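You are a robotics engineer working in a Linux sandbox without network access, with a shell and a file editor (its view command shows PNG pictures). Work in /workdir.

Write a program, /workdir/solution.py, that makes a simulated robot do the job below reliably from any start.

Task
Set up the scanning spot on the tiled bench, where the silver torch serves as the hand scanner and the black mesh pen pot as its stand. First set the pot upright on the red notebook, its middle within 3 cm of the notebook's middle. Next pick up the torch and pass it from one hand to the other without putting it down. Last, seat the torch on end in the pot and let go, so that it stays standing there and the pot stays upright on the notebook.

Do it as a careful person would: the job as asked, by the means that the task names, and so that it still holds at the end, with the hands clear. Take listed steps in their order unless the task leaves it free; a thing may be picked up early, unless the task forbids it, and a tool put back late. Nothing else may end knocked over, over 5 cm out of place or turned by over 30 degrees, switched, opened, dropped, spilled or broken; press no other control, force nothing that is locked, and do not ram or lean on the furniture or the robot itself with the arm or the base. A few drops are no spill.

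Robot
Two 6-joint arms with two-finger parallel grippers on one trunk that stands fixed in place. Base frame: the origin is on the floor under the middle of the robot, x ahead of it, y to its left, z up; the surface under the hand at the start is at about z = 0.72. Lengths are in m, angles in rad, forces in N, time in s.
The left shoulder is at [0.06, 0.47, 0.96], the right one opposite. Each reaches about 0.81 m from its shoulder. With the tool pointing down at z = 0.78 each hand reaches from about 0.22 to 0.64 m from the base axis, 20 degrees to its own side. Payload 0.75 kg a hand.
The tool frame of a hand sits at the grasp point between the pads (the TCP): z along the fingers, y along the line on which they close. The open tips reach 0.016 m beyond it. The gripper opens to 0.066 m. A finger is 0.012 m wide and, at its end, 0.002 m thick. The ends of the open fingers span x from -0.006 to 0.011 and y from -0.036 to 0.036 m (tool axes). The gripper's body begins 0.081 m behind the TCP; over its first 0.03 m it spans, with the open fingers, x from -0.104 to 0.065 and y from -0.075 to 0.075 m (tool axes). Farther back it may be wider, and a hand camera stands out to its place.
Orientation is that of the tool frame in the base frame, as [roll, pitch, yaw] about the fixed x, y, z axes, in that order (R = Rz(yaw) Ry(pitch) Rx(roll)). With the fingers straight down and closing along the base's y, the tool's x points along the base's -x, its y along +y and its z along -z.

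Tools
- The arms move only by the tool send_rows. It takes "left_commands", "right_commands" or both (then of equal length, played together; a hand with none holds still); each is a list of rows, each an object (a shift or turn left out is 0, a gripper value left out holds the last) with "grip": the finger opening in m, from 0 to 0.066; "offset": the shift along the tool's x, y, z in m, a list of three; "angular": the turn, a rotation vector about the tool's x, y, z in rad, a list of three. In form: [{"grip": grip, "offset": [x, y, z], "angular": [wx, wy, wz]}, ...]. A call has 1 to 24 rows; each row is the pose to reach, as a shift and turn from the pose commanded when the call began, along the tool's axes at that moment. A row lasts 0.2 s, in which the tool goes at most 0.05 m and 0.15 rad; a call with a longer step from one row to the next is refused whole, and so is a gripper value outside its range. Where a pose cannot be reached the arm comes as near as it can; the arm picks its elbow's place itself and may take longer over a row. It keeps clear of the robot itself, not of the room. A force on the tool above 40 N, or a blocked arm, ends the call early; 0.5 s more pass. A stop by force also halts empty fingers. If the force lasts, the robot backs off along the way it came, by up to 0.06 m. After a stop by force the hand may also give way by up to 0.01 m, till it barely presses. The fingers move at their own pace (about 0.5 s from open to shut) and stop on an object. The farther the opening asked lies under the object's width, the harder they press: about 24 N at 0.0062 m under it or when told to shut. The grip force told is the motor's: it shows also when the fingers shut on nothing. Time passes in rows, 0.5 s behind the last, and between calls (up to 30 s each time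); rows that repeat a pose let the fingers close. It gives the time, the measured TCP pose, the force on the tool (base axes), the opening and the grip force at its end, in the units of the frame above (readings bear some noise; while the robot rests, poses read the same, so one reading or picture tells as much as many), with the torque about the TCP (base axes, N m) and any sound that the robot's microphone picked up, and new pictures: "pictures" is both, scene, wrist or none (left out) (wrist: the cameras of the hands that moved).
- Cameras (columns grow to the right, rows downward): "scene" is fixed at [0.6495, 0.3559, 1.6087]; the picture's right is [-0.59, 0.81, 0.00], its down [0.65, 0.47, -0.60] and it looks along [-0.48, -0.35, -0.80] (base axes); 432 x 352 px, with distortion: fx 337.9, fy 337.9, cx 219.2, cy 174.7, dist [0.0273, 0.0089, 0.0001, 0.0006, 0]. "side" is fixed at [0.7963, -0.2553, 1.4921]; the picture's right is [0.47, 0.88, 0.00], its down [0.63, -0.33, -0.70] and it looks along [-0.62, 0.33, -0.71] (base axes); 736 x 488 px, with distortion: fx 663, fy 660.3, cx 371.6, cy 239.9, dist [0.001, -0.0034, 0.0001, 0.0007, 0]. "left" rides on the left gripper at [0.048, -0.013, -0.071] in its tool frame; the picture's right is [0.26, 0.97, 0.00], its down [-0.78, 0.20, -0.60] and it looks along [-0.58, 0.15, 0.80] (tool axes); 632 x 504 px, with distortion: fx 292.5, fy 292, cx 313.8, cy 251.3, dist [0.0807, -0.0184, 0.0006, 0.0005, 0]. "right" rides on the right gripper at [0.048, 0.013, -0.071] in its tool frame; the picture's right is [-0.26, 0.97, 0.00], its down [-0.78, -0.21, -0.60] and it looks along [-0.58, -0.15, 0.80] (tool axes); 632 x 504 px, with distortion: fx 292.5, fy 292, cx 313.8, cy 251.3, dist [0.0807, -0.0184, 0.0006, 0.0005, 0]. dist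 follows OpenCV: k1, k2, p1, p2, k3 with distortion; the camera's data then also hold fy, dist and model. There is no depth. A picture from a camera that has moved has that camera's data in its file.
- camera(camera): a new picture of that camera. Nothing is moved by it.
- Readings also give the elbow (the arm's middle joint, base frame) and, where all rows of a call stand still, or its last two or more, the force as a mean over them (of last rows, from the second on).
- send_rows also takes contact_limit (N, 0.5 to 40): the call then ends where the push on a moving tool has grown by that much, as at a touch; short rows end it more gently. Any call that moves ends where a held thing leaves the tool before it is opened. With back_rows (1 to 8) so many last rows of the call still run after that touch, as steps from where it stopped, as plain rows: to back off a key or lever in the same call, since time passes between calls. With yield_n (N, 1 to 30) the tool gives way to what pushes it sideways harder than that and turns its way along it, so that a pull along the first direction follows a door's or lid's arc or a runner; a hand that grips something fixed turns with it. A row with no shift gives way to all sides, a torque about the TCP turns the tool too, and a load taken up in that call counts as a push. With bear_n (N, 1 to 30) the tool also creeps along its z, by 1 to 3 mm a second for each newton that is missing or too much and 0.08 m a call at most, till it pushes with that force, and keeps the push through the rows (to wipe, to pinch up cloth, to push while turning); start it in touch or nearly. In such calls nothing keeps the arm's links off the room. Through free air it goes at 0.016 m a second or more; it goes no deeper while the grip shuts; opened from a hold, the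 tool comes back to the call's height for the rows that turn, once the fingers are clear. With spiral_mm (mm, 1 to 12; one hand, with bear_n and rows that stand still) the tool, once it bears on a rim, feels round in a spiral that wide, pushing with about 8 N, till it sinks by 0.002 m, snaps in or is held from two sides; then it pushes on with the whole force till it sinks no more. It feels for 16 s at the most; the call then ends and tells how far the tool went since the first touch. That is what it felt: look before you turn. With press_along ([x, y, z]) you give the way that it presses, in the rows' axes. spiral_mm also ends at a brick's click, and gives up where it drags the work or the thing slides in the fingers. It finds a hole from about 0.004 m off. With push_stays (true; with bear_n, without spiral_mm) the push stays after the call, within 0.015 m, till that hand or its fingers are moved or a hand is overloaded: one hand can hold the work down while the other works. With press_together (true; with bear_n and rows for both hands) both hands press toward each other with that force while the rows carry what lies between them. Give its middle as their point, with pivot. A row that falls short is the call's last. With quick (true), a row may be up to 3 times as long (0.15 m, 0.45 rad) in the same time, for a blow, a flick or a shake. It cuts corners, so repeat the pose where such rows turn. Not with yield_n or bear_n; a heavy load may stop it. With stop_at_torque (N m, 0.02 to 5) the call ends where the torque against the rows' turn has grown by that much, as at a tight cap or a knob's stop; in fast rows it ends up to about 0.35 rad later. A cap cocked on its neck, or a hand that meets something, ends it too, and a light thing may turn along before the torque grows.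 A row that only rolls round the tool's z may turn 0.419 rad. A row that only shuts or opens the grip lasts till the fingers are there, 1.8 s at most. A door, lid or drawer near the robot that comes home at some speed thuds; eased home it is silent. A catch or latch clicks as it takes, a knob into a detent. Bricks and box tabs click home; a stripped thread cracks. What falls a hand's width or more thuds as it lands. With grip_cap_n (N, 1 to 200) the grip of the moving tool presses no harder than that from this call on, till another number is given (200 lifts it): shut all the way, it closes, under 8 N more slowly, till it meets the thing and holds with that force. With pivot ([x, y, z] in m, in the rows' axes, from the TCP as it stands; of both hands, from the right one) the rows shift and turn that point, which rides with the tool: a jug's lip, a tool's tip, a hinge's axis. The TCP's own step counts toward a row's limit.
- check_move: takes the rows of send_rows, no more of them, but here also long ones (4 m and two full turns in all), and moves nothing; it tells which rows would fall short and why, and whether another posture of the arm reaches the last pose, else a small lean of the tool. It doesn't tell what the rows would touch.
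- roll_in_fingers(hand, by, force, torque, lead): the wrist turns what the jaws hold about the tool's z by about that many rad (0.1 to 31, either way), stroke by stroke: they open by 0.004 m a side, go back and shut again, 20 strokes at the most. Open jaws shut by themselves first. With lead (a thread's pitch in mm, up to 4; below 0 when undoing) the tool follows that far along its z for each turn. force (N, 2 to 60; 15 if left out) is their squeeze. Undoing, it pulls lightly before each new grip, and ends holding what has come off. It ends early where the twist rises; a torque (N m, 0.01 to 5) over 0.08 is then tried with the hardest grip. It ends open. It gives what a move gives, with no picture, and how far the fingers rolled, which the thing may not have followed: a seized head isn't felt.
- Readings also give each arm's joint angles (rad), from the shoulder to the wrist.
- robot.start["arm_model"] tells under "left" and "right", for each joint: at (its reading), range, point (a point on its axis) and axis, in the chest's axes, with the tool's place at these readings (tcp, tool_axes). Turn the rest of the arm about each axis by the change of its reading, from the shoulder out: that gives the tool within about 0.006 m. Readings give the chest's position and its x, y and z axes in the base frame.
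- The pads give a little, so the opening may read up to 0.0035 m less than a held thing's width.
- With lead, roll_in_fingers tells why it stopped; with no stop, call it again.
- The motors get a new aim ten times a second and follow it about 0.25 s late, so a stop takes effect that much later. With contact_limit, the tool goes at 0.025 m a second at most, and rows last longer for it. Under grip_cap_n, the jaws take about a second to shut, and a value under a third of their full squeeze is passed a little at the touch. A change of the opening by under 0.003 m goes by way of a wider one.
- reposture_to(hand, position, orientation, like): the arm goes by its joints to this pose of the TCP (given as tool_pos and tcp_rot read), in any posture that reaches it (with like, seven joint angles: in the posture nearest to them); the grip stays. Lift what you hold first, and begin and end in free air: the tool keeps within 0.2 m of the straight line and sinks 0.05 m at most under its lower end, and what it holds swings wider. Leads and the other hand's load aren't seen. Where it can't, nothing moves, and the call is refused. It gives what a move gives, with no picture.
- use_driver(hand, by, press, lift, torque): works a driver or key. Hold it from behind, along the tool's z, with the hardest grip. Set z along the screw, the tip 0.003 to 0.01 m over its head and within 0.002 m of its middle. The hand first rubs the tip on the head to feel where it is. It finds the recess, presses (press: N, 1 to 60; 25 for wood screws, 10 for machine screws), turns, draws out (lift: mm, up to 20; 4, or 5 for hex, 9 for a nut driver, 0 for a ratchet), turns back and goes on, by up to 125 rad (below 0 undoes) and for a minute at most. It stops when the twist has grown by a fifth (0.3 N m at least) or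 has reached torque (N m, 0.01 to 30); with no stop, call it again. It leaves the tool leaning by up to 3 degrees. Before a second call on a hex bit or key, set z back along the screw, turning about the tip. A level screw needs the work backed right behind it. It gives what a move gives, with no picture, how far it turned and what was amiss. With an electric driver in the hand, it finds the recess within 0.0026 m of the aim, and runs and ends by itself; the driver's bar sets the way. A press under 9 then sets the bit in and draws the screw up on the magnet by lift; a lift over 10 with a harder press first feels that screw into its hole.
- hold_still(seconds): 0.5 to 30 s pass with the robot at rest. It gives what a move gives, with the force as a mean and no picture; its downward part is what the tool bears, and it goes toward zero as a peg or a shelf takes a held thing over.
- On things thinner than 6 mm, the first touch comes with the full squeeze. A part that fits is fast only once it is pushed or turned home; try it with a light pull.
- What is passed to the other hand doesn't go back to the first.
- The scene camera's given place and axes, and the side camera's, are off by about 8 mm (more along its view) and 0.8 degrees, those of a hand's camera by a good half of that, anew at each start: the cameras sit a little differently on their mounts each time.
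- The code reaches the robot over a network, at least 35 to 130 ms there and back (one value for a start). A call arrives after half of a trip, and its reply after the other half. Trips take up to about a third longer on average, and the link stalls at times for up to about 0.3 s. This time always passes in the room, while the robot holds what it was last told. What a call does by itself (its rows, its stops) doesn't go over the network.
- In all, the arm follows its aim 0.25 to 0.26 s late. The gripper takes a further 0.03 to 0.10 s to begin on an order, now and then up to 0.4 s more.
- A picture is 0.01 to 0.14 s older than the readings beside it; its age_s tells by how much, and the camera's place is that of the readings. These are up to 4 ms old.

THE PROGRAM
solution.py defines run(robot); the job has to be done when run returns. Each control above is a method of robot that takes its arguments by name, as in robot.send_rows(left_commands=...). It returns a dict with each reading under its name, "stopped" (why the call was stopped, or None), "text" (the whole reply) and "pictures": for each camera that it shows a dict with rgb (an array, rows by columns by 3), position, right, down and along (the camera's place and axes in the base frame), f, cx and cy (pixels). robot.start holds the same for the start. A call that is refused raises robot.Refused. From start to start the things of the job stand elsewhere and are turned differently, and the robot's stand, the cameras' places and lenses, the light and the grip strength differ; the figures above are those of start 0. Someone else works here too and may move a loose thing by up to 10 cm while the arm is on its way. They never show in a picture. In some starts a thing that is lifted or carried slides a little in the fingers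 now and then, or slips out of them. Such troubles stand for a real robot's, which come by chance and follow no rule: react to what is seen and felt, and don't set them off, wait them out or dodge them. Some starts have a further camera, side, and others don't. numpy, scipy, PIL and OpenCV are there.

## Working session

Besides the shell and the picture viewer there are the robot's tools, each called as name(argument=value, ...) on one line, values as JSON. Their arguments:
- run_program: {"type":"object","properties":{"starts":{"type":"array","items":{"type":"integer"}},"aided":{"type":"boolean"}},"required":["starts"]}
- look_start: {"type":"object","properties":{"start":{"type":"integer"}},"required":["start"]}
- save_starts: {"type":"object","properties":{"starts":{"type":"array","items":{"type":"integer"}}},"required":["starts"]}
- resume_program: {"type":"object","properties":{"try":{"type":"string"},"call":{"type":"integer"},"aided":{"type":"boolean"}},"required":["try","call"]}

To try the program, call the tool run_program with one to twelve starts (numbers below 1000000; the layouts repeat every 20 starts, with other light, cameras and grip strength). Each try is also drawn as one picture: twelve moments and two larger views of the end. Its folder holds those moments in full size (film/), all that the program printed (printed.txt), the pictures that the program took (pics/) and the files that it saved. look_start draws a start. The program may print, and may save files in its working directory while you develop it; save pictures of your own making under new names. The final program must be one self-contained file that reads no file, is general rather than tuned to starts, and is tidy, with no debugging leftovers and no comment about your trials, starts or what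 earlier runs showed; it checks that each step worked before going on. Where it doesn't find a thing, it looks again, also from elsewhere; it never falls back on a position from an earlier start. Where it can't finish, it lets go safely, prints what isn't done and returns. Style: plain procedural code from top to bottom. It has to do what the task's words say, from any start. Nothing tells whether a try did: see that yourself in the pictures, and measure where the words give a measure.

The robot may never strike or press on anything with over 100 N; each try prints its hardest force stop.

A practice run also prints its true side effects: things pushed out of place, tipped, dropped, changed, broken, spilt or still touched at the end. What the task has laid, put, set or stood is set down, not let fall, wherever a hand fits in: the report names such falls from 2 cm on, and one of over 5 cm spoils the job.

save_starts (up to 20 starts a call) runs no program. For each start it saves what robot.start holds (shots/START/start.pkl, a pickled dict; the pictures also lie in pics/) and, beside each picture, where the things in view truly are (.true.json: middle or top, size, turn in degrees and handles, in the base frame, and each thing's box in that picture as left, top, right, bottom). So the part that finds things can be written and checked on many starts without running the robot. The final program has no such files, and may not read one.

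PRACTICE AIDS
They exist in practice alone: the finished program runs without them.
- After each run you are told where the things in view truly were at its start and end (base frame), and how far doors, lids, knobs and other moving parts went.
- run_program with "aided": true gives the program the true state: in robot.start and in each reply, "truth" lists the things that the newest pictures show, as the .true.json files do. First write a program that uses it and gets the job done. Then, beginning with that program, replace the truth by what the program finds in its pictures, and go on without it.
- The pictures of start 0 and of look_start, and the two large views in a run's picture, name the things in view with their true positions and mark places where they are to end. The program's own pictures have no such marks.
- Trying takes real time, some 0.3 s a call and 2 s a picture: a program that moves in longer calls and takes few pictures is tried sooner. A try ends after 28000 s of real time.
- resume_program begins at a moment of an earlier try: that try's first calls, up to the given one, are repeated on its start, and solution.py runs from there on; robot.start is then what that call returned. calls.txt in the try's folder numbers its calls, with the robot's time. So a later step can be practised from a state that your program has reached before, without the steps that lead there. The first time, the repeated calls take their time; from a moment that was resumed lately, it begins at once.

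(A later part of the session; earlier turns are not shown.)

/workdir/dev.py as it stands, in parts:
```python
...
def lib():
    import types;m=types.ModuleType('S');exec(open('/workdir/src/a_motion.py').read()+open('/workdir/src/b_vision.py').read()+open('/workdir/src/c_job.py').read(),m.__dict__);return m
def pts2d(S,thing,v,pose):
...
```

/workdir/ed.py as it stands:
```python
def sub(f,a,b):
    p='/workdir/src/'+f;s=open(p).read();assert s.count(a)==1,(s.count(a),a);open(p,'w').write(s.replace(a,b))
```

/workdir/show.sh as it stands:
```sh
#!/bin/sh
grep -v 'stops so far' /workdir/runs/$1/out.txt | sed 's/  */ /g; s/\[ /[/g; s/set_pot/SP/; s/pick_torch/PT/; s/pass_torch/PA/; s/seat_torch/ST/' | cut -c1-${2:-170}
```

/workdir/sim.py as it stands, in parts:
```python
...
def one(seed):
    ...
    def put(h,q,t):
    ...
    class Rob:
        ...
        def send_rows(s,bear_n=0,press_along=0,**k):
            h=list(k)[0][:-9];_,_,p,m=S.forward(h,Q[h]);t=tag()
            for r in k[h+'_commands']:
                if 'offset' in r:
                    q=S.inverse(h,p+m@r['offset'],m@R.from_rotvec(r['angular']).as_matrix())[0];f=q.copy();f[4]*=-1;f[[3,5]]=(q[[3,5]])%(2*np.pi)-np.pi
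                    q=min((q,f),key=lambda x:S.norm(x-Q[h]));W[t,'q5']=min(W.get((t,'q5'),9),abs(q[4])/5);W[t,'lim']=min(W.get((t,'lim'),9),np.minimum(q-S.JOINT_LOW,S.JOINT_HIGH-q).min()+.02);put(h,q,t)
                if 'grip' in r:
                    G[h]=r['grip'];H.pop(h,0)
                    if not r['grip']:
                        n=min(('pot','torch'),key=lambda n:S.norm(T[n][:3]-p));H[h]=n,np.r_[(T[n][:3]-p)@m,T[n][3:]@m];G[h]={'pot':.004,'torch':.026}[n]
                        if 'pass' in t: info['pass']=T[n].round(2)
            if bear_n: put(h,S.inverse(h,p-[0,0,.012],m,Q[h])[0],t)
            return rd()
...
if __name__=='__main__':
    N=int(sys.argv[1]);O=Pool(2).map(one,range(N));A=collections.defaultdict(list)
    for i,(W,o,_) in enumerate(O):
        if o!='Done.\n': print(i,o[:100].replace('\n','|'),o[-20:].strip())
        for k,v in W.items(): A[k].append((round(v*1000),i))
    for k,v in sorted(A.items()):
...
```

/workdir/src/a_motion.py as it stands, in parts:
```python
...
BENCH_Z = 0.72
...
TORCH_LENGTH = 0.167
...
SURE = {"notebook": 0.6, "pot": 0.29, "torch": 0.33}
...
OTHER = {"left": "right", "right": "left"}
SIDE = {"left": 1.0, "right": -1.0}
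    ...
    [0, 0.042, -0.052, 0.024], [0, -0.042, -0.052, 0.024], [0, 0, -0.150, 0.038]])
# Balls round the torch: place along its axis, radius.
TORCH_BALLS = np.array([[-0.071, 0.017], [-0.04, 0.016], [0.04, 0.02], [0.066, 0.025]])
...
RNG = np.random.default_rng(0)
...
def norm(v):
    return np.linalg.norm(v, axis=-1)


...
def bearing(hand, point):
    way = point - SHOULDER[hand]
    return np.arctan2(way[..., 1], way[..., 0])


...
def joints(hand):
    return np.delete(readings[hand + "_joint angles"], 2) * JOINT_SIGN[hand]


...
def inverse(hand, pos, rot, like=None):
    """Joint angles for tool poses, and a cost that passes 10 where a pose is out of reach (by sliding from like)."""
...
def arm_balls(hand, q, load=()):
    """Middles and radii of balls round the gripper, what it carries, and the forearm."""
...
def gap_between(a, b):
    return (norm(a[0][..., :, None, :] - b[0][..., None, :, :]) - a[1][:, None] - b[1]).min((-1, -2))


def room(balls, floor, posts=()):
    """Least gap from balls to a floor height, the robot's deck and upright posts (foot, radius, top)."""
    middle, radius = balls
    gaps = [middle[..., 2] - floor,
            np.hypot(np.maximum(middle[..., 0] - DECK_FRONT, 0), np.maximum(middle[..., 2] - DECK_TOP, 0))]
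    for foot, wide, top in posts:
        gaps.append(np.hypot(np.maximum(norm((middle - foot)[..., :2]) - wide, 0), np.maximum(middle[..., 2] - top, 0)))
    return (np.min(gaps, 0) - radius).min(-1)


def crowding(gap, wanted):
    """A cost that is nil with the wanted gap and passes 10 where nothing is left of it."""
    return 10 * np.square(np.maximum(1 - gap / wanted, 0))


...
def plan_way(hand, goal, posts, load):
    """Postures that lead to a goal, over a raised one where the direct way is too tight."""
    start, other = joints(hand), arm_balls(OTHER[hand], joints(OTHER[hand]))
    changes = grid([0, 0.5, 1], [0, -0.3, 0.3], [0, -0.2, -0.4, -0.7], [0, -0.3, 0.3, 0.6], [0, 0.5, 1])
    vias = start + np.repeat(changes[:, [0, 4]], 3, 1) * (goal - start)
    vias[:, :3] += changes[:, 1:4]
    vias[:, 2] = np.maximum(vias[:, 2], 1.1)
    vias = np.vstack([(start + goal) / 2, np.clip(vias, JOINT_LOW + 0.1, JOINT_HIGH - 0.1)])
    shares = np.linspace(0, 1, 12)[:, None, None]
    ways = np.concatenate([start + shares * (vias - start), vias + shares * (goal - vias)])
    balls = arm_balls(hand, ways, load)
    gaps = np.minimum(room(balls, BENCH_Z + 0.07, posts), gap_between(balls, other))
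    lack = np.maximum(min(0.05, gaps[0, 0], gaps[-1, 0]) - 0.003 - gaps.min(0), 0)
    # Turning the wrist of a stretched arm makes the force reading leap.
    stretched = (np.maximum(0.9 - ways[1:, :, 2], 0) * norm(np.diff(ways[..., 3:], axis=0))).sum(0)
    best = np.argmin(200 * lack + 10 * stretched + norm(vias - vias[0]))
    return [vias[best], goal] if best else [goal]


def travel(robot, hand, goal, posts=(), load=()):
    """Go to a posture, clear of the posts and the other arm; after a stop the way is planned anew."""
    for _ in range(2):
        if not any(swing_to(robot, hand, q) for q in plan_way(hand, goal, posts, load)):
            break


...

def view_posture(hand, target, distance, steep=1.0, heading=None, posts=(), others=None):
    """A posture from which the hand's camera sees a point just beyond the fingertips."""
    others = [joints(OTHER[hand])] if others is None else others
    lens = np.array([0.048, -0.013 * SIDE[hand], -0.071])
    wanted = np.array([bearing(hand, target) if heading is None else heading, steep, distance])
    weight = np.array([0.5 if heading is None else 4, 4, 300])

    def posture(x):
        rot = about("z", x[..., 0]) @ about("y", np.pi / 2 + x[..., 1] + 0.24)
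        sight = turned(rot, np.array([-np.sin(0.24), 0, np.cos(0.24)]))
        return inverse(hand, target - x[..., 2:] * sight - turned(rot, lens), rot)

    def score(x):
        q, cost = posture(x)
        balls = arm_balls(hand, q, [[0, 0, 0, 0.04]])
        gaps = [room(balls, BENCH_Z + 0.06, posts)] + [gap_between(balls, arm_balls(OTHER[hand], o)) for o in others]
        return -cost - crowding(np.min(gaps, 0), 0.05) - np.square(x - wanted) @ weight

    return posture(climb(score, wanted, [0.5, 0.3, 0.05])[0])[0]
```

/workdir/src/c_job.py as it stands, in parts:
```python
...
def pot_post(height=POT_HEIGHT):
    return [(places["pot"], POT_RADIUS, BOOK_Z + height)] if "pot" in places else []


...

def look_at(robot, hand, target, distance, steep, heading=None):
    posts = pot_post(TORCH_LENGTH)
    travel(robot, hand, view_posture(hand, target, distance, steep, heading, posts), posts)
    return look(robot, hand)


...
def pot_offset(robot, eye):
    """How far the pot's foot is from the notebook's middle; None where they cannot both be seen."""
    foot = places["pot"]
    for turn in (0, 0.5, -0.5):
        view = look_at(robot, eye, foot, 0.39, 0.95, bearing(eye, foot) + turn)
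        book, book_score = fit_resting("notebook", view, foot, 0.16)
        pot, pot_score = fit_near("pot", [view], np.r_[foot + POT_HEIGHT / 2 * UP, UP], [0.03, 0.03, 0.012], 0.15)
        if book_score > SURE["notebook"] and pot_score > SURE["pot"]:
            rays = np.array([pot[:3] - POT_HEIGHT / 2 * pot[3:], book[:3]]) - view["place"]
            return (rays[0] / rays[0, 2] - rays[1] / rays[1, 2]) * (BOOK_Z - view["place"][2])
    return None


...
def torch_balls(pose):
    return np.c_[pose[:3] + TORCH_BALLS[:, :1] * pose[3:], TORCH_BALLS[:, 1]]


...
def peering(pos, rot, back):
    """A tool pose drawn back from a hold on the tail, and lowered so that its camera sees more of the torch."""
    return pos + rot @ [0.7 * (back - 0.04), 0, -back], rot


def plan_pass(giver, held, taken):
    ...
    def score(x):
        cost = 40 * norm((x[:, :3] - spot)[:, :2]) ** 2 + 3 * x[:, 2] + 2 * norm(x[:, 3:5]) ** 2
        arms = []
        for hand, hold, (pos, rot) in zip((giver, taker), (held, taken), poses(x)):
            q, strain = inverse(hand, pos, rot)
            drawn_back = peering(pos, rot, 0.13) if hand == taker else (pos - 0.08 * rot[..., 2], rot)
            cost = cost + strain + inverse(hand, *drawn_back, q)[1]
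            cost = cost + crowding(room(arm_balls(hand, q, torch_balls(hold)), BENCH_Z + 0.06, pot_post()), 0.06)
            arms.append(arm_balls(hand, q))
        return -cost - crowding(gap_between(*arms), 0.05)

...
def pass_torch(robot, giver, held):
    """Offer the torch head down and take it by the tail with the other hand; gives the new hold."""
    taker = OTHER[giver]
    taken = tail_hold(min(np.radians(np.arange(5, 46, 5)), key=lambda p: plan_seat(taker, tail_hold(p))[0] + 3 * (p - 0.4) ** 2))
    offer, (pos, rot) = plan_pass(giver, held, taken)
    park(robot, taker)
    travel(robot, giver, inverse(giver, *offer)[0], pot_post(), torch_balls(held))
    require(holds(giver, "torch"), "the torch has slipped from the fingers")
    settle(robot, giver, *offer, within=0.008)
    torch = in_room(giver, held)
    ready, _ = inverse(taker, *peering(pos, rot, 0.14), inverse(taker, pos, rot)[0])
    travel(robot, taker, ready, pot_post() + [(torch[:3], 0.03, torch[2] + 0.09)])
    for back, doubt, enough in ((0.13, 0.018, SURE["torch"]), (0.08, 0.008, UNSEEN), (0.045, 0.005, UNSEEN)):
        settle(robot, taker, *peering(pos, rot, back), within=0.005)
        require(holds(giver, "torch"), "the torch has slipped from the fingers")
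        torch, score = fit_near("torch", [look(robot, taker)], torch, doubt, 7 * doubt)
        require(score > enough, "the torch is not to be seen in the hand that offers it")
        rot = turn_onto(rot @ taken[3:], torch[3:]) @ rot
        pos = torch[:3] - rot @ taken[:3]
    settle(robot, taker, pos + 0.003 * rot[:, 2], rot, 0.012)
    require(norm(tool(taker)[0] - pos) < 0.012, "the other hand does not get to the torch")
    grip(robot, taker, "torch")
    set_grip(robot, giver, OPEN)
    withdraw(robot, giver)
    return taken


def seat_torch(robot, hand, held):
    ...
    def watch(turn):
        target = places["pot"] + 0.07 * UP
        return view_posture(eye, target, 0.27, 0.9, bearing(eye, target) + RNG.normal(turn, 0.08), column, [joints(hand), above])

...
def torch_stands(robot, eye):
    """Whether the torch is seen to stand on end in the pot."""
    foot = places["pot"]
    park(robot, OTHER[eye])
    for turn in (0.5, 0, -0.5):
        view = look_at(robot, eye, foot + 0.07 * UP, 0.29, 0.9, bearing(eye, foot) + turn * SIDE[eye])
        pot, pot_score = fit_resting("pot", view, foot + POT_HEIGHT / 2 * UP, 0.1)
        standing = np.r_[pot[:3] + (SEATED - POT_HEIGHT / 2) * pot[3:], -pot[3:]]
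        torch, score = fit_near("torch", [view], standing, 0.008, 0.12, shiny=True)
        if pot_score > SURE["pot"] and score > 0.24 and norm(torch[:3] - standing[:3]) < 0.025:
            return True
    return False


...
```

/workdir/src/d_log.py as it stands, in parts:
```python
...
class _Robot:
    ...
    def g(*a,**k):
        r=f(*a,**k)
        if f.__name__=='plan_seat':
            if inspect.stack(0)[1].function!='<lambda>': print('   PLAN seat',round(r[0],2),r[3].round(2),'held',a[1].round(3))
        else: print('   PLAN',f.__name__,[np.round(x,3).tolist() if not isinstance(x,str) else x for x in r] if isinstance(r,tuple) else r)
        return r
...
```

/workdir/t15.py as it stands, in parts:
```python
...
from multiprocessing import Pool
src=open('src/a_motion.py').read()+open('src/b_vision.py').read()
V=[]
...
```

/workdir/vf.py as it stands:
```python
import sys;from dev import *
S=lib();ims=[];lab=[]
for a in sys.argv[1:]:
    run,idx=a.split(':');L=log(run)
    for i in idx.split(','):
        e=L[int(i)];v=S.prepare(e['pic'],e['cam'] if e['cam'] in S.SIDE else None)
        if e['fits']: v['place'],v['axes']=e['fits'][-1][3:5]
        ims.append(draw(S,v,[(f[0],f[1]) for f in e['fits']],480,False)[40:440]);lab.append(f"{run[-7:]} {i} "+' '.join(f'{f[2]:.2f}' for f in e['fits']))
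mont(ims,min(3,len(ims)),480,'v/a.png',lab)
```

```bash
cd /workdir && python - <<'E'
s=open('sim.py').read()
s=s.replace("put(h,S.inverse(h,p-[0,0,.012],m,Q[h])[0],t)","s.send_rows(**{h+'_commands':[dict(offset=np.array([0,0,-(T[H[h][0]][2]-{'pot':.782,'torch':.819}[H[h][0]] if h in H else p[2]-.736)])@m,angular=[0,0,0])]})")
s=s.replace("if o!='Done.\\n': print(i,o[:100]","if o!='Done.\\n' and (bad:=bad+1)<6: print(i,o[:70]").replace("A=collections","bad=0;A=collections")
open('sim.py','w').write(s)
from ed import sub
sub('a_motion.py','''def room(balls, floor, posts=()):
    """Least gap from balls to a floor height, the robot's deck and upright posts (foot, radius, top)."""''','''def gaps_around(balls, floor, posts):
    """The gaps from balls to a floor height, the robot's deck and each upright post (foot, radius, top)."""''')
sub('a_motion.py','''    return (np.min(gaps, 0) - radius).min(-1)
''','''    return [(gap - radius).min(-1) for gap in gaps]


def room(balls, floor, posts=()):
    return np.min(gaps_around(balls, floor, posts), 0)
''')
sub('a_motion.py','''    balls = arm_balls(hand, ways, load)
    gaps = np.minimum(room(balls, BENCH_Z + 0.07, posts), gap_between(balls, other))
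    lack = np.maximum(min(0.05, gaps[0, 0], gaps[-1, 0]) - 0.003 - gaps.min(0), 0)
''','''    balls = arm_balls(hand, ways, [*FINGER_BALLS, *load])
    gaps = np.array([*gaps_around(balls, BENCH_Z + 0.06, posts), gap_between(balls, other)])
    wanted = np.minimum(gaps[:, :1] + 0.04 * norm(ways - start), gaps[:, -1:] + 0.04 * norm(ways - goal))
    lack = np.maximum(np.minimum(wanted, 0.07) - 0.005 - gaps, 0).max(1).sum(0)
''')
sub('a_motion.py','arm_balls(OTHER[hand], joints(OTHER[hand]))\n','arm_balls(OTHER[hand], joints(OTHER[hand]), FINGER_BALLS)\n')
sub('a_motion.py','''# Balls round the torch''','''FINGER_BALLS = np.array([[0, 0.035, -0.005, 0.022], [0, -0.035, -0.005, 0.022]])
# Balls round the torch''')
sub('a_motion.py','arm_balls(hand, q, [[0, 0, 0, 0.04]])','arm_balls(hand, q, FINGER_BALLS)')
sub('a_motion.py','np.linspace(0, 1, 12)[:, None, None]','np.linspace(0, 1, 16)[:, None, None]')
sub('c_job.py','((0.13, 0.018, SURE["torch"]), (0.08,','((0.14, 0.02, 0.37), (0.08,')
sub('c_job.py','peering(pos, rot, 0.13) if hand','peering(pos, rot, 0.14) if hand')
sub('c_job.py','*peering(pos, rot, 0.14), inverse','*peering(pos, rot, 0.15), inverse')
sub('c_job.py','0.7 * (back - 0.04)','0.8 * (back - 0.04)')
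E
time OMP_NUM_THREADS=1 python sim.py 60
```

```text
33 Trying again: the torch is out of reach.|Trying again: the torch is ou e torch in the pot.
55 Trying again: the torch is out of reach.|Trying again: the torch is ou e torch in the pot.
pass_torch arm 3@35 6@6 12@26 12@45 med 28
pass_torch deck 30@6 39@26 66@29 69@49 med 111
pass_torch>travel deck 20@6 29@26 58@29 60@0 med 73
pass_torch>travel floor 33@6 40@26 41@35 45@45 med 60
pass_torch>withdraw arm 15@35 16@26 17@6 30@31 med 37
pass_torch>withdraw deck 15@14 23@57 25@15 27@3 med 66
pass_torch>withdraw pot 33@9 34@49 35@8 35@28 med 59
pick_torch deck 11@29 30@1 33@30 37@17 med 192
pick_torch floor 13@6 13@15 13@35 15@26 med 44
pick_torch lim -15@26 53@15 67@46 69@6 med 505
pick_torch pot -11@26 24@13 27@18 28@54 med 87
pick_torch>line_up pot -18@26 32@54 36@38 46@13 med 107
pick_torch>line_up>travel floor 26@6 26@35 30@26 31@46 med 62
pick_torch>line_up>travel pot 25@26 60@13 63@38 64@18 med 126
seat_torch lim -14@6 -14@26 -14@46 110@9 med 463
seat_torch q5 9@6 9@9 9@26 9@29 med 73
seat_torch>travel arm 34@34 36@14 45@35 46@6 med 49
seat_torch>travel deck 15@14 23@57 25@15 27@3 med 66
seat_torch>travel pot 33@9 34@49 35@8 35@28 med 61
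set_pot arm 12@19 12@39 16@1 16@21 med 64
set_pot deck 27@0 27@20 30@11 30@31 med 62
set_pot>find>park>travel arm 24@16 24@36 24@56 65@13 med 146
set_pot>park>travel arm 12@19 12@39 19@1 19@21 med 64
repos 26.65 pass z [0.93 0.93 0.97 1.07] x [0.29  0.32  0.365]
real	3m19.647s
user	5m13.318s
sys	0m48.007s
```

```bash
cd /workdir && python - <<'E'
import re,glob,numpy as np
for f in sorted(glob.glob('runs/00[789]*/out.txt')+glob.glob('runs/01*/out.txt')):
    s=open(f).read();m=re.search('the (pot|torch) is not where it was',s)
    if not m or 'DROP' in s[:m.start()]: continue
    k=m[1][0];g=lambda t:np.array(re.search(' '+k+r'\[([^\]]*)\]t',t)[1].split(),int)
    i=s.index('>grip',m.start());a=g(s);b=g(s[s.rindex('\n',0,i-60):]);print(f[5:16],k,a[:2],(b-a)[:2],end=' | ')
from ed import sub
sub('c_job.py','''            drawn_back = peering(pos, rot, 0.14) if hand == taker else (pos - 0.08 * rot[..., 2], rot)
            cost = cost + strain + inverse(hand, *drawn_back, q)[1]
            cost = cost + crowding(room(arm_balls(hand, q, torch_balls(hold)), BENCH_Z + 0.06, pot_post()), 0.06)
''','''            back, back_strain = inverse(hand, peering(pos, rot, 0.14) if hand == taker else pos - 0.08 * rot[..., 2], rot, q)
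            gap = np.minimum(room(arm_balls(hand, q, torch_balls(hold)), BENCH_Z + 0.04, pot_post()),
                             room(arm_balls(hand, back), BENCH_Z + 0.06, pot_post()))
            cost = cost + strain + back_strain + crowding(gap, 0.07)
''')
sub('c_job.py','0, -back], rot\n','0, -back]\n')
sub('c_job.py','A tool pose drawn back from','A tool position drawn back from')
sub('c_job.py','*peering(pos, rot, 0.15), inverse','peering(pos, rot, 0.15), rot, inverse')
sub('c_job.py','*peering(pos, rot, back), within','peering(pos, rot, back), rot, within')
sub('a_motion.py','''def view_posture(hand, target, distance, steep=1.0, heading=None, posts=(), others=None):
    """A posture from which the hand's camera sees a point just beyond the fingertips."""
    others = [joints(OTHER[hand])] if others is None else others
''','''def view_posture(hand, target, distance, steep, turn, posts, others):
    """A posture, clear of the other arm's postures, from which the hand's camera sees a point beyond the fingertips."""
''')
sub('a_motion.py','[bearing(hand, target) if heading is None else heading, steep','[bearing(hand, target) + turn, steep')
sub('a_motion.py','[0.5 if heading is None else 4, 4, 300]','[4 if turn else 1, 4, 300]')
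sub('c_job.py','''def look_at(robot, hand, target, distance, steep, heading=None):
    posts = pot_post(TORCH_LENGTH)
    travel(robot, hand, view_posture(hand, target, distance, steep, heading, posts), posts)
''','''def look_at(robot, hand, target, distance, steep, turn=0):
    """A view of a point from a posture that leaves the other arm room to rise."""
    posts, other = pot_post(TORCH_LENGTH), joints(OTHER[hand])
    goal = view_posture(hand, target, distance, steep, turn, posts, [other, other - [0, 0.2, 0, 0, 0, 0]])
    travel(robot, hand, goal, posts)
''')
sub('c_job.py','0.95, bearing(eye, foot) + turn)','0.95, turn)')
sub('c_job.py','0.9, bearing(eye, target) + RNG.normal(turn, 0.08)','0.9, RNG.normal(turn, 0.08)')
sub('c_job.py','0.9, bearing(eye, foot) + turn * SIDE[eye])','0.9, turn * SIDE[eye])')
E
echo; grep 'torch 0\.' runs/012_start49/out.txt | head -9 | cut -c1-110; OMP_NUM_THREADS=1 python sim.py 40
```

```text
007_start20 p [ 287 -212] [  6 -86] | 009_start22 p [ 365 -157] [30 58] | 009_start24 p [342 -19] [-65  55] | 009_start29 p [317  52] [-10 -99] | 010_start34 p [ 327 -144] [0 0] | 011_start34 p [ 327 -144] [0 0] | 011_start46 p [330 -78] [17 80] | 012_start49 t [336 443] [  4 -65] | 012_start58 p [ 234 -310] [45 52] | 015_start65 p [ 333 -203] [17 48] | 017_start74 p [ 327 -144] [0 0] | 
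   FIT #10 scene pick_torch>find torch 0.41 [ 239 -161  739] [-0.04 -1.    0.05] err [ -97 -604   -3]
   FIT #11 side pick_torch>find torch 0.68 [341 448 740] [-0.85 -0.52  0.13] err [ 5  5 -2]
   FIT #12 left pick_torch>find>look_at torch 0.51 [335 456 730] [-0.89 -0.45  0.06] err [ -1  13 -12]
   FIT #13 left pick_torch>line_up torch 0.36 [334 445 738] [-0.9  -0.44  0.06] err [-2  2 -4]
   FIT #14 left pick_torch>line_up torch 0.32 [335 380 738] [-0.77 -0.63  0.08] err [-5  2 -4]
   FIT #22 scene pick_torch>find torch 0.42 [336 376 735] [-0.74 -0.68  0.03] err [-4 -2 -7]
   FIT #23 side pick_torch>find torch 0.66 [344 379 745] [-0.69 -0.71  0.15] err [4 1 3]
   FIT #24 left pick_torch>find>look_at torch 0.53 [344 393 731] [-0.76 -0.64  0.1 ] err [  4  15 -11]
   FIT #25 left pick_torch>line_up torch 0.46 [341 382 737] [-0.76 -0.64  0.08] err [ 1  4 -5]
33 Trying again: the torch is out of reach.|Trying again: the torch is ou e torch in the pot.
pass_torch arm 3@35 7@6 13@26 14@31 med 28
pass_torch>withdraw arm 15@35 16@6 17@26 30@31 med 37
pick_torch deck 11@29 30@1 33@30 37@17 med 176
pick_torch floor 13@6 13@15 13@35 15@26 med 44
pick_torch lim -15@26 53@15 69@6 91@35 med 504
pick_torch pot -11@26 24@13 27@18 30@38 med 85
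pick_torch>line_up pot -18@26 36@38 46@13 48@18 med 107
pick_torch>line_up>travel floor 26@6 26@35 30@26 34@15 med 62
pick_torch>line_up>travel pot 25@26 60@13 63@38 64@18 med 126
seat_torch lim -14@6 -14@26 110@9 110@29 med 463
seat_torch q5 9@6 9@9 9@26 9@29 med 72
seat_torch>travel arm 34@34 36@14 44@6 44@35 med 49
seat_torch>travel torch 28@15 36@13 41@18 44@5 med 60
set_pot deck 27@0 27@20 30@11 30@31 med 56
set_pot>find>park>travel arm 24@16 24@36 65@13 65@33 med 146
repos 25.55 pass z [0.92  0.95  1.002 1.12 ] x [0.3  0.32 0.36]
```

```bash
cd /workdir && for k in torch pot; do grep -H "line_up $k " runs/01[12567]*/out.txt | grep -v '015_start6[1245]' | awk '{print $7, substr($1,6,11), $3}' | sort | head -12 | tr '\n' '|'; echo; done; grep -H "find>look_at " runs/01[1267]*/out.txt | awk '{print $7, $6, substr($1,6,11), $3}' | sort | head -8 | tr '\n' '|'; ./show.sh 017_start74 | grep -B6 -m1 Trying; python vf.py 017_start74:6,7 012_start49:14
```

```text
0.32 012_start49 #14|0.35 017_start73 #13|0.36 012_start49 #13|0.37 016_start69 #14|0.40 015_start60 #15|0.41 016_start69 #15|0.41 017_start73 #14|0.43 016_start67 #15|0.43 017_start76 #14|0.44 012_start57 #38|0.44 016_start72 #14|0.44 017_start76 #13|
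0.25 012_start58 #7|0.34 016_start68 #7|0.34 016_start72 #7|0.35 016_start67 #7|0.36 011_start38 #7|0.36 011_start46 #7|0.36 011_start57 #7|0.36 017_start76 #7|0.36 017_start77 #7|0.37 011_start34 #6|0.37 011_start57 #6|0.37 016_start72 #6|
0.18 torch 011_start46 #21|0.21 torch 011_start46 #20|0.21 torch 011_start46 #24|0.23 torch 011_start46 #22|0.24 torch 011_start46 #23|0.39 torch 017_start78 #13|0.40 torch 011_start38 #14|0.40 torch 012_start58 #20| FIT #5 right SP>find>look_at pot 0.67 [339 -170 768] [-0.04 0.06 1. ] err [12 -26 -1]
 PLAN plan_pinch [6.765, 'left', [1.0, 0.785, 0.349]]
 PLAN plan_pinch [4.496, 'right', [-1.0, 0.698, -0.349]]
 16.9 SP>carry_pot>line_up>travel repo r [321 -223 912] g66.1 F[6 5 0] p[327 -144 769]t0 t[631 243 742]t0 
 18.1 SP>carry_pot>line_up>settle rows r [316 -225 882] g66.1 F[0 2 4] p[327 -144 769]t0 t[631 243 742]t0 
 FIT #6 right SP>carry_pot>line_up pot 0.38 [321 -124 770] [-0.02 -0.04 1. ] err [-6 20 1]
Trying again: the pot is not where it was.
```

View /workdir/v/a.png

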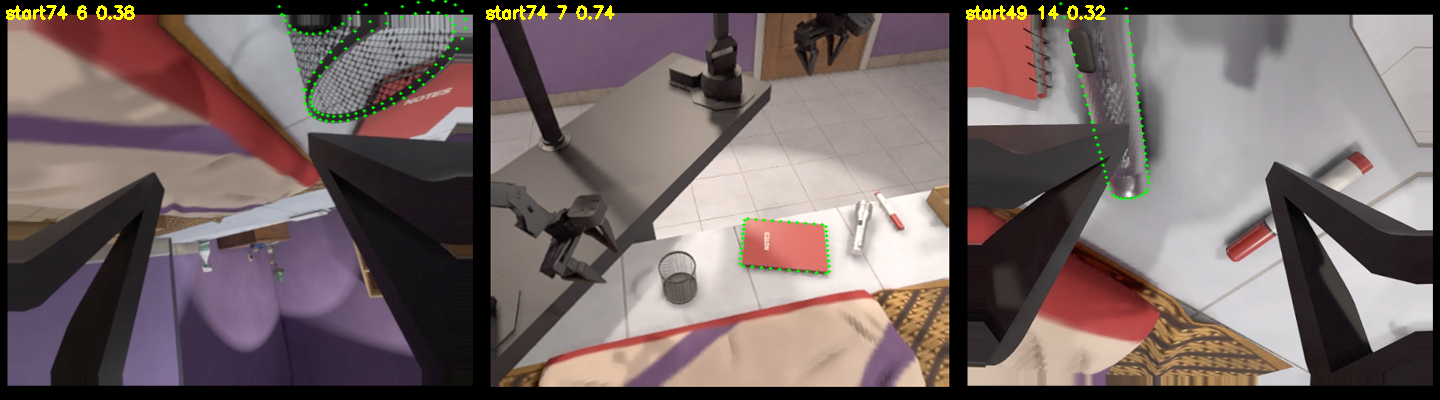

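```bash
cd /workdir && ./show.sh 011_start46 110 | grep 'PT>find.* torch'; python vf.py 011_start46:18,19,25; python - <<'E'
import re,glob,numpy as np
n=0;bad=[];noside=0
for f in sorted(glob.glob('runs/01[01267]*/out.txt')+glob.glob('runs/009*/out.txt')):
    s=open(f).read();noside+=' side ' not in s
    for m in re.finditer(r'FIT #\d+ (scene|side) \S+ (\w+) (\S+) .*err \[(.*)\]',s):
        n+=1
        if np.linalg.norm(np.array(m[4].split(),int))>60: bad.append(f[5:16]+' '+' '.join(m.groups()[:3]))
print(n,noside,bad)
E
```

```text
 FIT #18 scene PT>find torch 0.38 [709 238 734] [0.34 -0.94 -0.01] err [-7 8 -8]
 FIT #19 side PT>find torch 0.39 [782 -323 742] [0.42 0.9 0.1 ] err [66 -553 0]
 FIT #20 right PT>find>look_at torch 0.21 [764 -493 737] [-0.86 -0.51 0.03] err [48 -723 -5]
 FIT #21 right PT>find>look_at torch 0.18 [709 -476 739] [0.47 0.88 0.04] err [-7 -706 -3]
 FIT #22 right PT>find>look_at torch 0.23 [457 -149 738] [-0.76 -0.65 0.03] err [-259 -379 -4]
 FIT #23 right PT>find>look_at torch 0.24 [255 -265 733] [-0.68 0.73 0.05] err [-461 -495 -9]
 FIT #24 right PT>find>look_at torch 0.21 [552 -73 746] [0.7 0.71 0.04] err [-164 -303 4]
 FIT #25 left PT>find>look_at torch 0.56 [715 216 730] [0.32 -0.95 0.01] err [-1 -14 -12]
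272 0 ['011_start46 side torch 0.39', '012_start49 scene torch 0.41']
```

View /workdir/v/a.png

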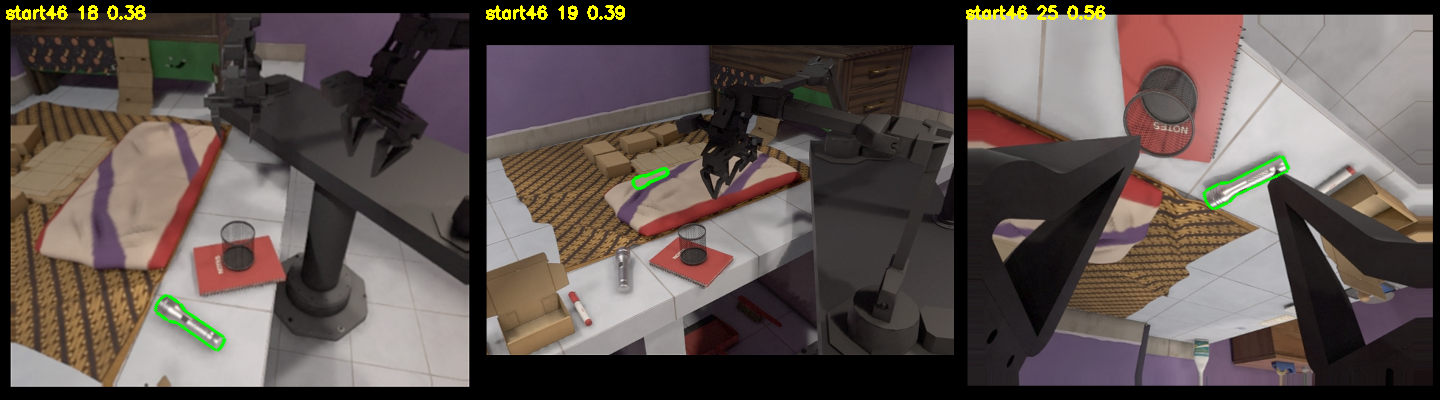

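```bash
cd /workdir && ls && cat build.sh && wc -l src/* && cat src/a_motion.py
```

```text
__pycache__
build.sh
dev.py
ed.py
kin.py
mont.py
pics
runs
shots
show.sh
sim.py
solution.py
src
src_bak_009
start0
t1.py
t10.py
t11.py
t12.py
t13.py
t14.py
t15.py
t16.py
t17.py
t18.py
t19.py
t2.py
t20.py
t3.py
t4.py
t5.py
t6.py
t7.py
t8.py
t9.py
v
vf.py
x_drop.py
x_lift.py
#!/bin/sh
cd /workdir
if [ "$1" = final ]; then cat src/a_motion.py src/b_vision.py src/c_job.py | grep -v '# DEBUG' > solution.py
else cat src/a_motion.py src/b_vision.py src/c_job.py src/d_log.py $1 > solution.py; fi
python -m py_compile solution.py && wc -l solution.py
  304 src/a_motion.py
  198 src/b_vision.py
  438 src/c_job.py
   49 src/d_log.py
  130 src/proto.py
 1119 total
"""Set the pen pot on the notebook, pass the torch from hand to hand and stand it in the pot."""
import cv2
import numpy as np
from scipy.spatial.transform import Rotation

UP = np.array([0.0, 0.0, 1.0])
BENCH_Z = 0.72
BOOK_SIZE = (0.149, 0.210)
BOOK_Z = BENCH_Z + 0.013
POT_RADIUS, POT_HEIGHT = 0.040, 0.098
TORCH_LENGTH = 0.167
TORCH_Z, TORCH_SLOPE = BENCH_Z + 0.019, 0.05

# Outlines. A flank point: place along the axis, radius, slope, side.
# A ring point: place along the axis, radius, wire radius (below 0 for its inner edge), angle.
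FLANKS = {
    "pot": np.float32([[s, 0.0386, 0, side] for s in np.linspace(-0.035, 0.035, 5) for side in (1, -1)]),
    "torch": np.float32([[*flank, side] for side in (1, -1) for flank in
                         [(s, 0.0148, 0) for s in np.linspace(-0.079, 0.024, 22)]
                         + [(s, 0.0148 + 0.37 * (s - 0.028), 0.37) for s in np.linspace(0.031, 0.045, 6)]
                         + [(s, 0.0216, 0) for s in np.linspace(0.052, 0.080, 9)]])}
RINGS = {
    "pot": np.float32([[s, 0.0381, wire, a] for s, wire in ((0.047, 0.0019), (0.047, -0.0019), (-0.044, 0.0023))
                       for a in np.linspace(0, 2 * np.pi, 40, endpoint=False)]),
    "torch": np.float32([[s, radius, 0.0015, a] for s, radius in ((-0.0815, 0.0127), (0.0818, 0.020))
                         for a in np.linspace(-1.1, 1.1, 10)])}
# Points just inside (+1) and outside (-1) the notebook's red cover, and all over it.
BOOK_PROBES = np.float32(
    [[*(np.array(corner) * (np.array(BOOK_SIZE) / 2 - sign * 0.003)), sign] for sign in (1, -1)
     for t in np.linspace(-0.92, 0.92, 10) for corner in ((t, 1), (t, -1), (1, t), (-1, t))]
    + [[x, y, 1] for x in np.linspace(-0.055, 0.055, 5) for y in np.linspace(-0.085, 0.085, 7)])
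# Corners of an open finger's outline round its tip, in the tool frame.
FINGER_CORNERS = np.array([[-0.0150, 0.0357, -0.0307], [-0.0002, 0.032, 0.0143], [0.0100, 0.032, 0.0143], [0.0160, 0.045, -0.0157]])
# The open fingers in the left hand's picture, in focal lengths from its middle; the right is its mirror image.
FINGERS_IN_VIEW = (np.array([[-0.29, -0.31], [-0.29, -0.19], [-0.85, 0.9], [-1.2, 0.9], [-1.2, -0.28]]),
                   np.array([[0.31, -0.06], [0.36, -0.15], [1.2, 0.28], [1.2, 0.9], [0.55, 0.9]]))
DIRECTIONS = 16
UNSEEN = 0.2
SURE = {"notebook": 0.6, "pot": 0.29, "torch": 0.33}
RESTING_Z = {"notebook": BOOK_Z, "pot": (BENCH_Z + BOOK_Z + POT_HEIGHT) / 2, "torch": TORCH_Z}
SURVEY = np.array([[x, y, BENCH_Z] for x in (0.35, 0.55) for y in (-0.35, -0.1, 0.15, 0.4)])

OPEN = 0.066
OTHER = {"left": "right", "right": "left"}
SIDE = {"left": 1.0, "right": -1.0}
SHOULDER = {hand: np.array([0.06, 0.47 * side, 0.96]) for hand, side in SIDE.items()}
JOINT_SIGN = {"left": np.array([-1, 1, 1, -1, 1, -1]), "right": np.ones(6)}
JOINT_LOW = np.array([-3.05, -1.81, 0.03, -3.05, -1.83, -3.05])
JOINT_HIGH = np.array([3.05, 1.22, 3.10, 3.05, 2.19, 3.05])
UPPER_ARM, ELBOW_BEND, FOREARM, WRIST_TO_TCP = 0.3059, 0.196, 0.300, 0.1997
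DECK_FRONT, DECK_TOP = 0.18, 0.835
# Balls (x, y, z, radius, in the tool frame) that enclose a gripper behind its fingertips.
HAND_BALLS = np.array([
    [-0.085, 0, -0.112, 0.033], [-0.045, 0, -0.125, 0.025], [0.056, 0, -0.082, 0.024],
    [0, 0.050, -0.098, 0.035], [0, -0.050, -0.098, 0.035], [0, 0, -0.100, 0.040],
    [0, 0.042, -0.052, 0.024], [0, -0.042, -0.052, 0.024], [0, 0, -0.150, 0.038]])
FINGER_BALLS = np.array([[0, 0.035, -0.005, 0.022], [0, -0.035, -0.005, 0.022]])
# Balls round the torch: place along its axis, radius.
TORCH_BALLS = np.array([[-0.071, 0.017], [-0.04, 0.016], [0.04, 0.02], [0.066, 0.025]])
# Openings at which the fingers hold a thing; the pot is pinched by its wall.
HELD_WIDTH = {"pot": (0.001, 0.012), "torch": (0.016, 0.036)}
TAIL_GRIP = 0.052
SEATED = TORCH_LENGTH / 2 + 0.003
HOVER = POT_HEIGHT + 0.035
STEPS = ["setting the pot on the notebook", "passing the torch to the other hand", "seating the torch in the pot"]

RNG = np.random.default_rng(0)
readings = {}
places = {}
lens_shift = {}


# ---------------------------------------------------------------- geometry

def unit(v):
    return v / (np.linalg.norm(v, axis=-1, keepdims=True) + 1e-12)


def norm(v):
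    return np.linalg.norm(v, axis=-1)


def about(axis, angle):
    """Rotation matrices about the x, y or z axis."""
    i, j = {"x": (1, 2), "y": (2, 0), "z": (0, 1)}[axis]
    rot = np.tile(np.eye(3), np.shape(angle) + (1, 1))
    rot[..., i, i] = rot[..., j, j] = np.cos(angle)
    rot[..., j, i], rot[..., i, j] = np.sin(angle), -np.sin(angle)
    return rot


def turned(rot, v):
    return np.einsum("...ij,...j->...i", rot, v)


def turn_onto(a, b):
    """The smallest rotation that takes direction a to direction b."""
    across = np.cross(a, b)
    return Rotation.from_rotvec(unit(across) * np.arctan2(norm(across), a @ b)).as_matrix()


def at_height(point, z):
    return point * [1, 1, 0] + z * UP


def bearing(hand, point):
    way = point - SHOULDER[hand]
    return np.arctan2(way[..., 1], way[..., 0])


def grid(*values):
    return np.stack(np.meshgrid(*values, indexing="ij"), -1).reshape(-1, len(values))


def climb(score, guess, spread, rounds=10, count=200):
    """Cross-entropy search for the parameters near a guess that score highest."""
    mean, cov = np.array(guess, float), np.diag(np.square(spread))
    best = mean
    for _ in range(rounds):
        trials = np.vstack([best, mean, RNG.multivariate_normal(mean, cov, count)])
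        scores = score(trials)
        elite = trials[np.argsort(-scores)[:count // 8]]
        best, mean, cov = elite[0], elite.mean(0), 0.8 * np.cov(elite.T) + 0.2 * cov
    return best, scores.max()


# ---------------------------------------------------------------- arm model

def tool(hand):
    return (np.array(readings[hand + "_tool_pos"]),
            Rotation.from_euler("xyz", readings[hand + "_tcp_rot"]).as_matrix())


def joints(hand):
    return np.delete(readings[hand + "_joint angles"], 2) * JOINT_SIGN[hand]


def forward(hand, q):
    """Elbow, wrist, TCP and tool axes at the given joint angles."""
    plane = about("z", q[..., 0])
    elbow = SHOULDER[hand] + UPPER_ARM * (plane @ about("y", q[..., 1] + ELBOW_BEND))[..., 2]
    forearm = plane @ about("y", q[..., 1] + q[..., 2])
    wrist = elbow + FOREARM * forearm[..., 2]
    rot = forearm @ about("z", q[..., 3]) @ about("y", q[..., 4]) @ about("z", q[..., 5])
    return elbow, wrist, wrist + WRIST_TO_TCP * rot[..., 2], rot


def inverse(hand, pos, rot, like=None):
    """Joint angles for tool poses, and a cost that passes 10 where a pose is out of reach (by sliding from like)."""
    way = pos - WRIST_TO_TCP * rot[..., 2] - SHOULDER[hand]
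    span = norm(way)
    reach = np.clip(span, 0.05, UPPER_ARM + FOREARM - 1e-4)
    bend = np.arccos((reach ** 2 - UPPER_ARM ** 2 - FOREARM ** 2) / (2 * UPPER_ARM * FOREARM))
    upper = np.arccos(way[..., 2] / span) - np.arctan2(FOREARM * np.sin(bend), UPPER_ARM + FOREARM * np.cos(bend))
    swing = np.arctan2(way[..., 1], way[..., 0])
    w = np.swapaxes(about("z", swing) @ about("y", upper + bend), -1, -2) @ rot
    options, costs = [], []
    for s in (1, -1):
        q = np.stack([swing, upper - ELBOW_BEND, bend + ELBOW_BEND,
                      np.arctan2(s * w[..., 1, 2], s * w[..., 0, 2]), s * np.arccos(np.clip(w[..., 2, 2], -1, 1)),
                      np.arctan2(s * w[..., 2, 1], -s * w[..., 2, 0])], -1)
        slack = np.minimum(q - JOINT_LOW, JOINT_HIGH - q).min(-1)
        cost = 10 * np.square(np.maximum(0.3 - slack, 0) / 0.25)
        cost = cost + 10 * (np.maximum(span - 0.55, 0) / 0.051) ** 4 + 10 * np.square(np.maximum(0.25 - span, 0) / 0.12)
        cost = cost + 2 * np.square(np.maximum(0.45 - np.abs(q[..., 4]), 0) / 0.45)
        cost = cost + 0.08 * q[..., 3] ** 2 + 0.02 * q[..., 5] ** 2 + 20 * np.maximum(np.abs(swing) - 1.6, 0)
        if like is not None:
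            cost = cost + 20 * np.maximum(np.abs(q - like).max(-1) - 1.2, 0) + 15 * (q[..., 4] * like[..., 4] < 0.015)
        options.append(q)
        costs.append(cost)
    return np.where((costs[0] <= costs[1])[..., None], *options), np.minimum(*costs)


def arm_balls(hand, q, load=()):
    """Middles and radii of balls round the gripper, what it carries, and the forearm."""
    elbow, wrist, pos, rot = forward(hand, q)
    balls = np.vstack([HAND_BALLS, *load])
    on_hand = pos[..., None, :] + turned(rot[..., None, :, :], balls[:, :3])
    on_arm = wrist[..., None, :] + np.linspace(0, 1, 5)[:, None] * (elbow - wrist)[..., None, :]
    return np.concatenate([on_hand, on_arm], -2), np.r_[balls[:, 3], [0.045] * 5]


def gap_between(a, b):
    return (norm(a[0][..., :, None, :] - b[0][..., None, :, :]) - a[1][:, None] - b[1]).min((-1, -2))


def gaps_around(balls, floor, posts):
    """The gaps from balls to a floor height, the robot's deck and each upright post (foot, radius, top)."""
    middle, radius = balls
    gaps = [middle[..., 2] - floor,
            np.hypot(np.maximum(middle[..., 0] - DECK_FRONT, 0), np.maximum(middle[..., 2] - DECK_TOP, 0))]
    for foot, wide, top in posts:
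        gaps.append(np.hypot(np.maximum(norm((middle - foot)[..., :2]) - wide, 0), np.maximum(middle[..., 2] - top, 0)))
    return [(gap - radius).min(-1) for gap in gaps]


def room(balls, floor, posts=()):
    return np.min(gaps_around(balls, floor, posts), 0)


def crowding(gap, wanted):
    """A cost that is nil with the wanted gap and passes 10 where nothing is left of it."""
    return 10 * np.square(np.maximum(1 - gap / wanted, 0))


# ---------------------------------------------------------------- moving

def send(robot, hand, rows, **options):
    reply = robot.send_rows(**{hand + "_commands": rows}, **options)
    readings.update(reply)
    return reply["stopped"]


def slide(robot, hand, pos, rot=None, step=0.02, **options):
    """Move the tool along a straight line; gives the reason if it was stopped."""
    here, axes = tool(hand)
    shift = axes.T @ (pos - here)
    turn = np.zeros(3) if rot is None else Rotation.from_matrix(axes.T @ rot).as_rotvec()
    count = min(int(max(norm(shift) / step, norm(turn) / 0.08)) + 1, 23)
    shares = np.r_[np.arange(1, count + 1) / count, 1]
    return send(robot, hand, [{"offset": list(s * shift), "angular": list(s * turn)} for s in shares], **options)


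def settle(robot, hand, pos, rot, step=0.02, within=0.003):
    """Slide to a pose and take up what the soft joints leave over."""
    for _ in range(3):
        here, axes = tool(hand)
        if norm(pos - here) < within and Rotation.from_matrix(axes.T @ rot).magnitude() < 8 * within:
            break
        if slide(robot, hand, pos, rot, step):
            break


def set_grip(robot, hand, width):
    """Open or shut the fingers; a stop by force halts them, so the order is then repeated."""
    for _ in range(3):
        if not send(robot, hand, [{"grip": width}] * 3):
            break


def swing_to(robot, hand, q):
    """Move by the joints, in shorter stages where the robot declines the whole way."""
    _, _, pos, rot = forward(hand, q)
    try:
        readings.update(robot.reposture_to(hand=hand, position=list(pos),
                                           orientation=list(Rotation.from_matrix(rot).as_euler("xyz")),
                                           like=list(np.insert(q * JOINT_SIGN[hand], 2, 0))))
        return readings["stopped"]
    except robot.Refused:
        print('refused',np.abs(q - joints(hand)).max())  # DEBUG
        if np.abs(q - joints(hand)).max() < 0.3:
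            return slide(robot, hand, pos, rot)
        return swing_to(robot, hand, (joints(hand) + q) / 2) or swing_to(robot, hand, q)


def plan_way(hand, goal, posts, load):
    """Postures that lead to a goal, over a raised one where the direct way is too tight."""
    start, other = joints(hand), arm_balls(OTHER[hand], joints(OTHER[hand]), FINGER_BALLS)
    changes = grid([0, 0.5, 1], [0, -0.3, 0.3], [0, -0.2, -0.4, -0.7], [0, -0.3, 0.3, 0.6], [0, 0.5, 1])
    vias = start + np.repeat(changes[:, [0, 4]], 3, 1) * (goal - start)
    vias[:, :3] += changes[:, 1:4]
    vias[:, 2] = np.maximum(vias[:, 2], 1.1)
    vias = np.vstack([(start + goal) / 2, np.clip(vias, JOINT_LOW + 0.1, JOINT_HIGH - 0.1)])
    shares = np.linspace(0, 1, 16)[:, None, None]
    ways = np.concatenate([start + shares * (vias - start), vias + shares * (goal - vias)])
    balls = arm_balls(hand, ways, [*FINGER_BALLS, *load])
    gaps = np.array([*gaps_around(balls, BENCH_Z + 0.06, posts), gap_between(balls, other)])
    wanted = np.minimum(gaps[:, :1] + 0.04 * norm(ways - start), gaps[:, -1:] + 0.04 * norm(ways - goal))
    lack = np.maximum(np.minimum(wanted, 0.07) - 0.005 - gaps, 0).max(1).sum(0)
    # Turning the wrist of a stretched arm makes the force reading leap.
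    stretched = (np.maximum(0.9 - ways[1:, :, 2], 0) * norm(np.diff(ways[..., 3:], axis=0))).sum(0)
    best = np.argmin(200 * lack + 10 * stretched + norm(vias - vias[0]))
    return [vias[best], goal] if best else [goal]


def travel(robot, hand, goal, posts=(), load=()):
    """Go to a posture, clear of the posts and the other arm; after a stop the way is planned anew."""
    for _ in range(2):
        if not any(swing_to(robot, hand, q) for q in plan_way(hand, goal, posts, load)):
            break


def rest_posture(hand):
    return np.array([-0.35 * SIDE[hand], -0.1, 1.55, 0, 1.5, 0])


def view_posture(hand, target, distance, steep, turn, posts, others):
    """A posture, clear of the other arm's postures, from which the hand's camera sees a point beyond the fingertips."""
    lens = np.array([0.048, -0.013 * SIDE[hand], -0.071])
    wanted = np.array([bearing(hand, target) + turn, steep, distance])
    weight = np.array([4 if turn else 1, 4, 300])

    def posture(x):
        rot = about("z", x[..., 0]) @ about("y", np.pi / 2 + x[..., 1] + 0.24)
        sight = turned(rot, np.array([-np.sin(0.24), 0, np.cos(0.24)]))
        return inverse(hand, target - x[..., 2:] * sight - turned(rot, lens), rot)

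    def score(x):
        q, cost = posture(x)
        balls = arm_balls(hand, q, FINGER_BALLS)
        gaps = [room(balls, BENCH_Z + 0.06, posts)] + [gap_between(balls, arm_balls(OTHER[hand], o)) for o in others]
        return -cost - crowding(np.min(gaps, 0), 0.05) - np.square(x - wanted) @ weight

    return posture(climb(score, wanted, [0.5, 0.3, 0.05])[0])[0]
```

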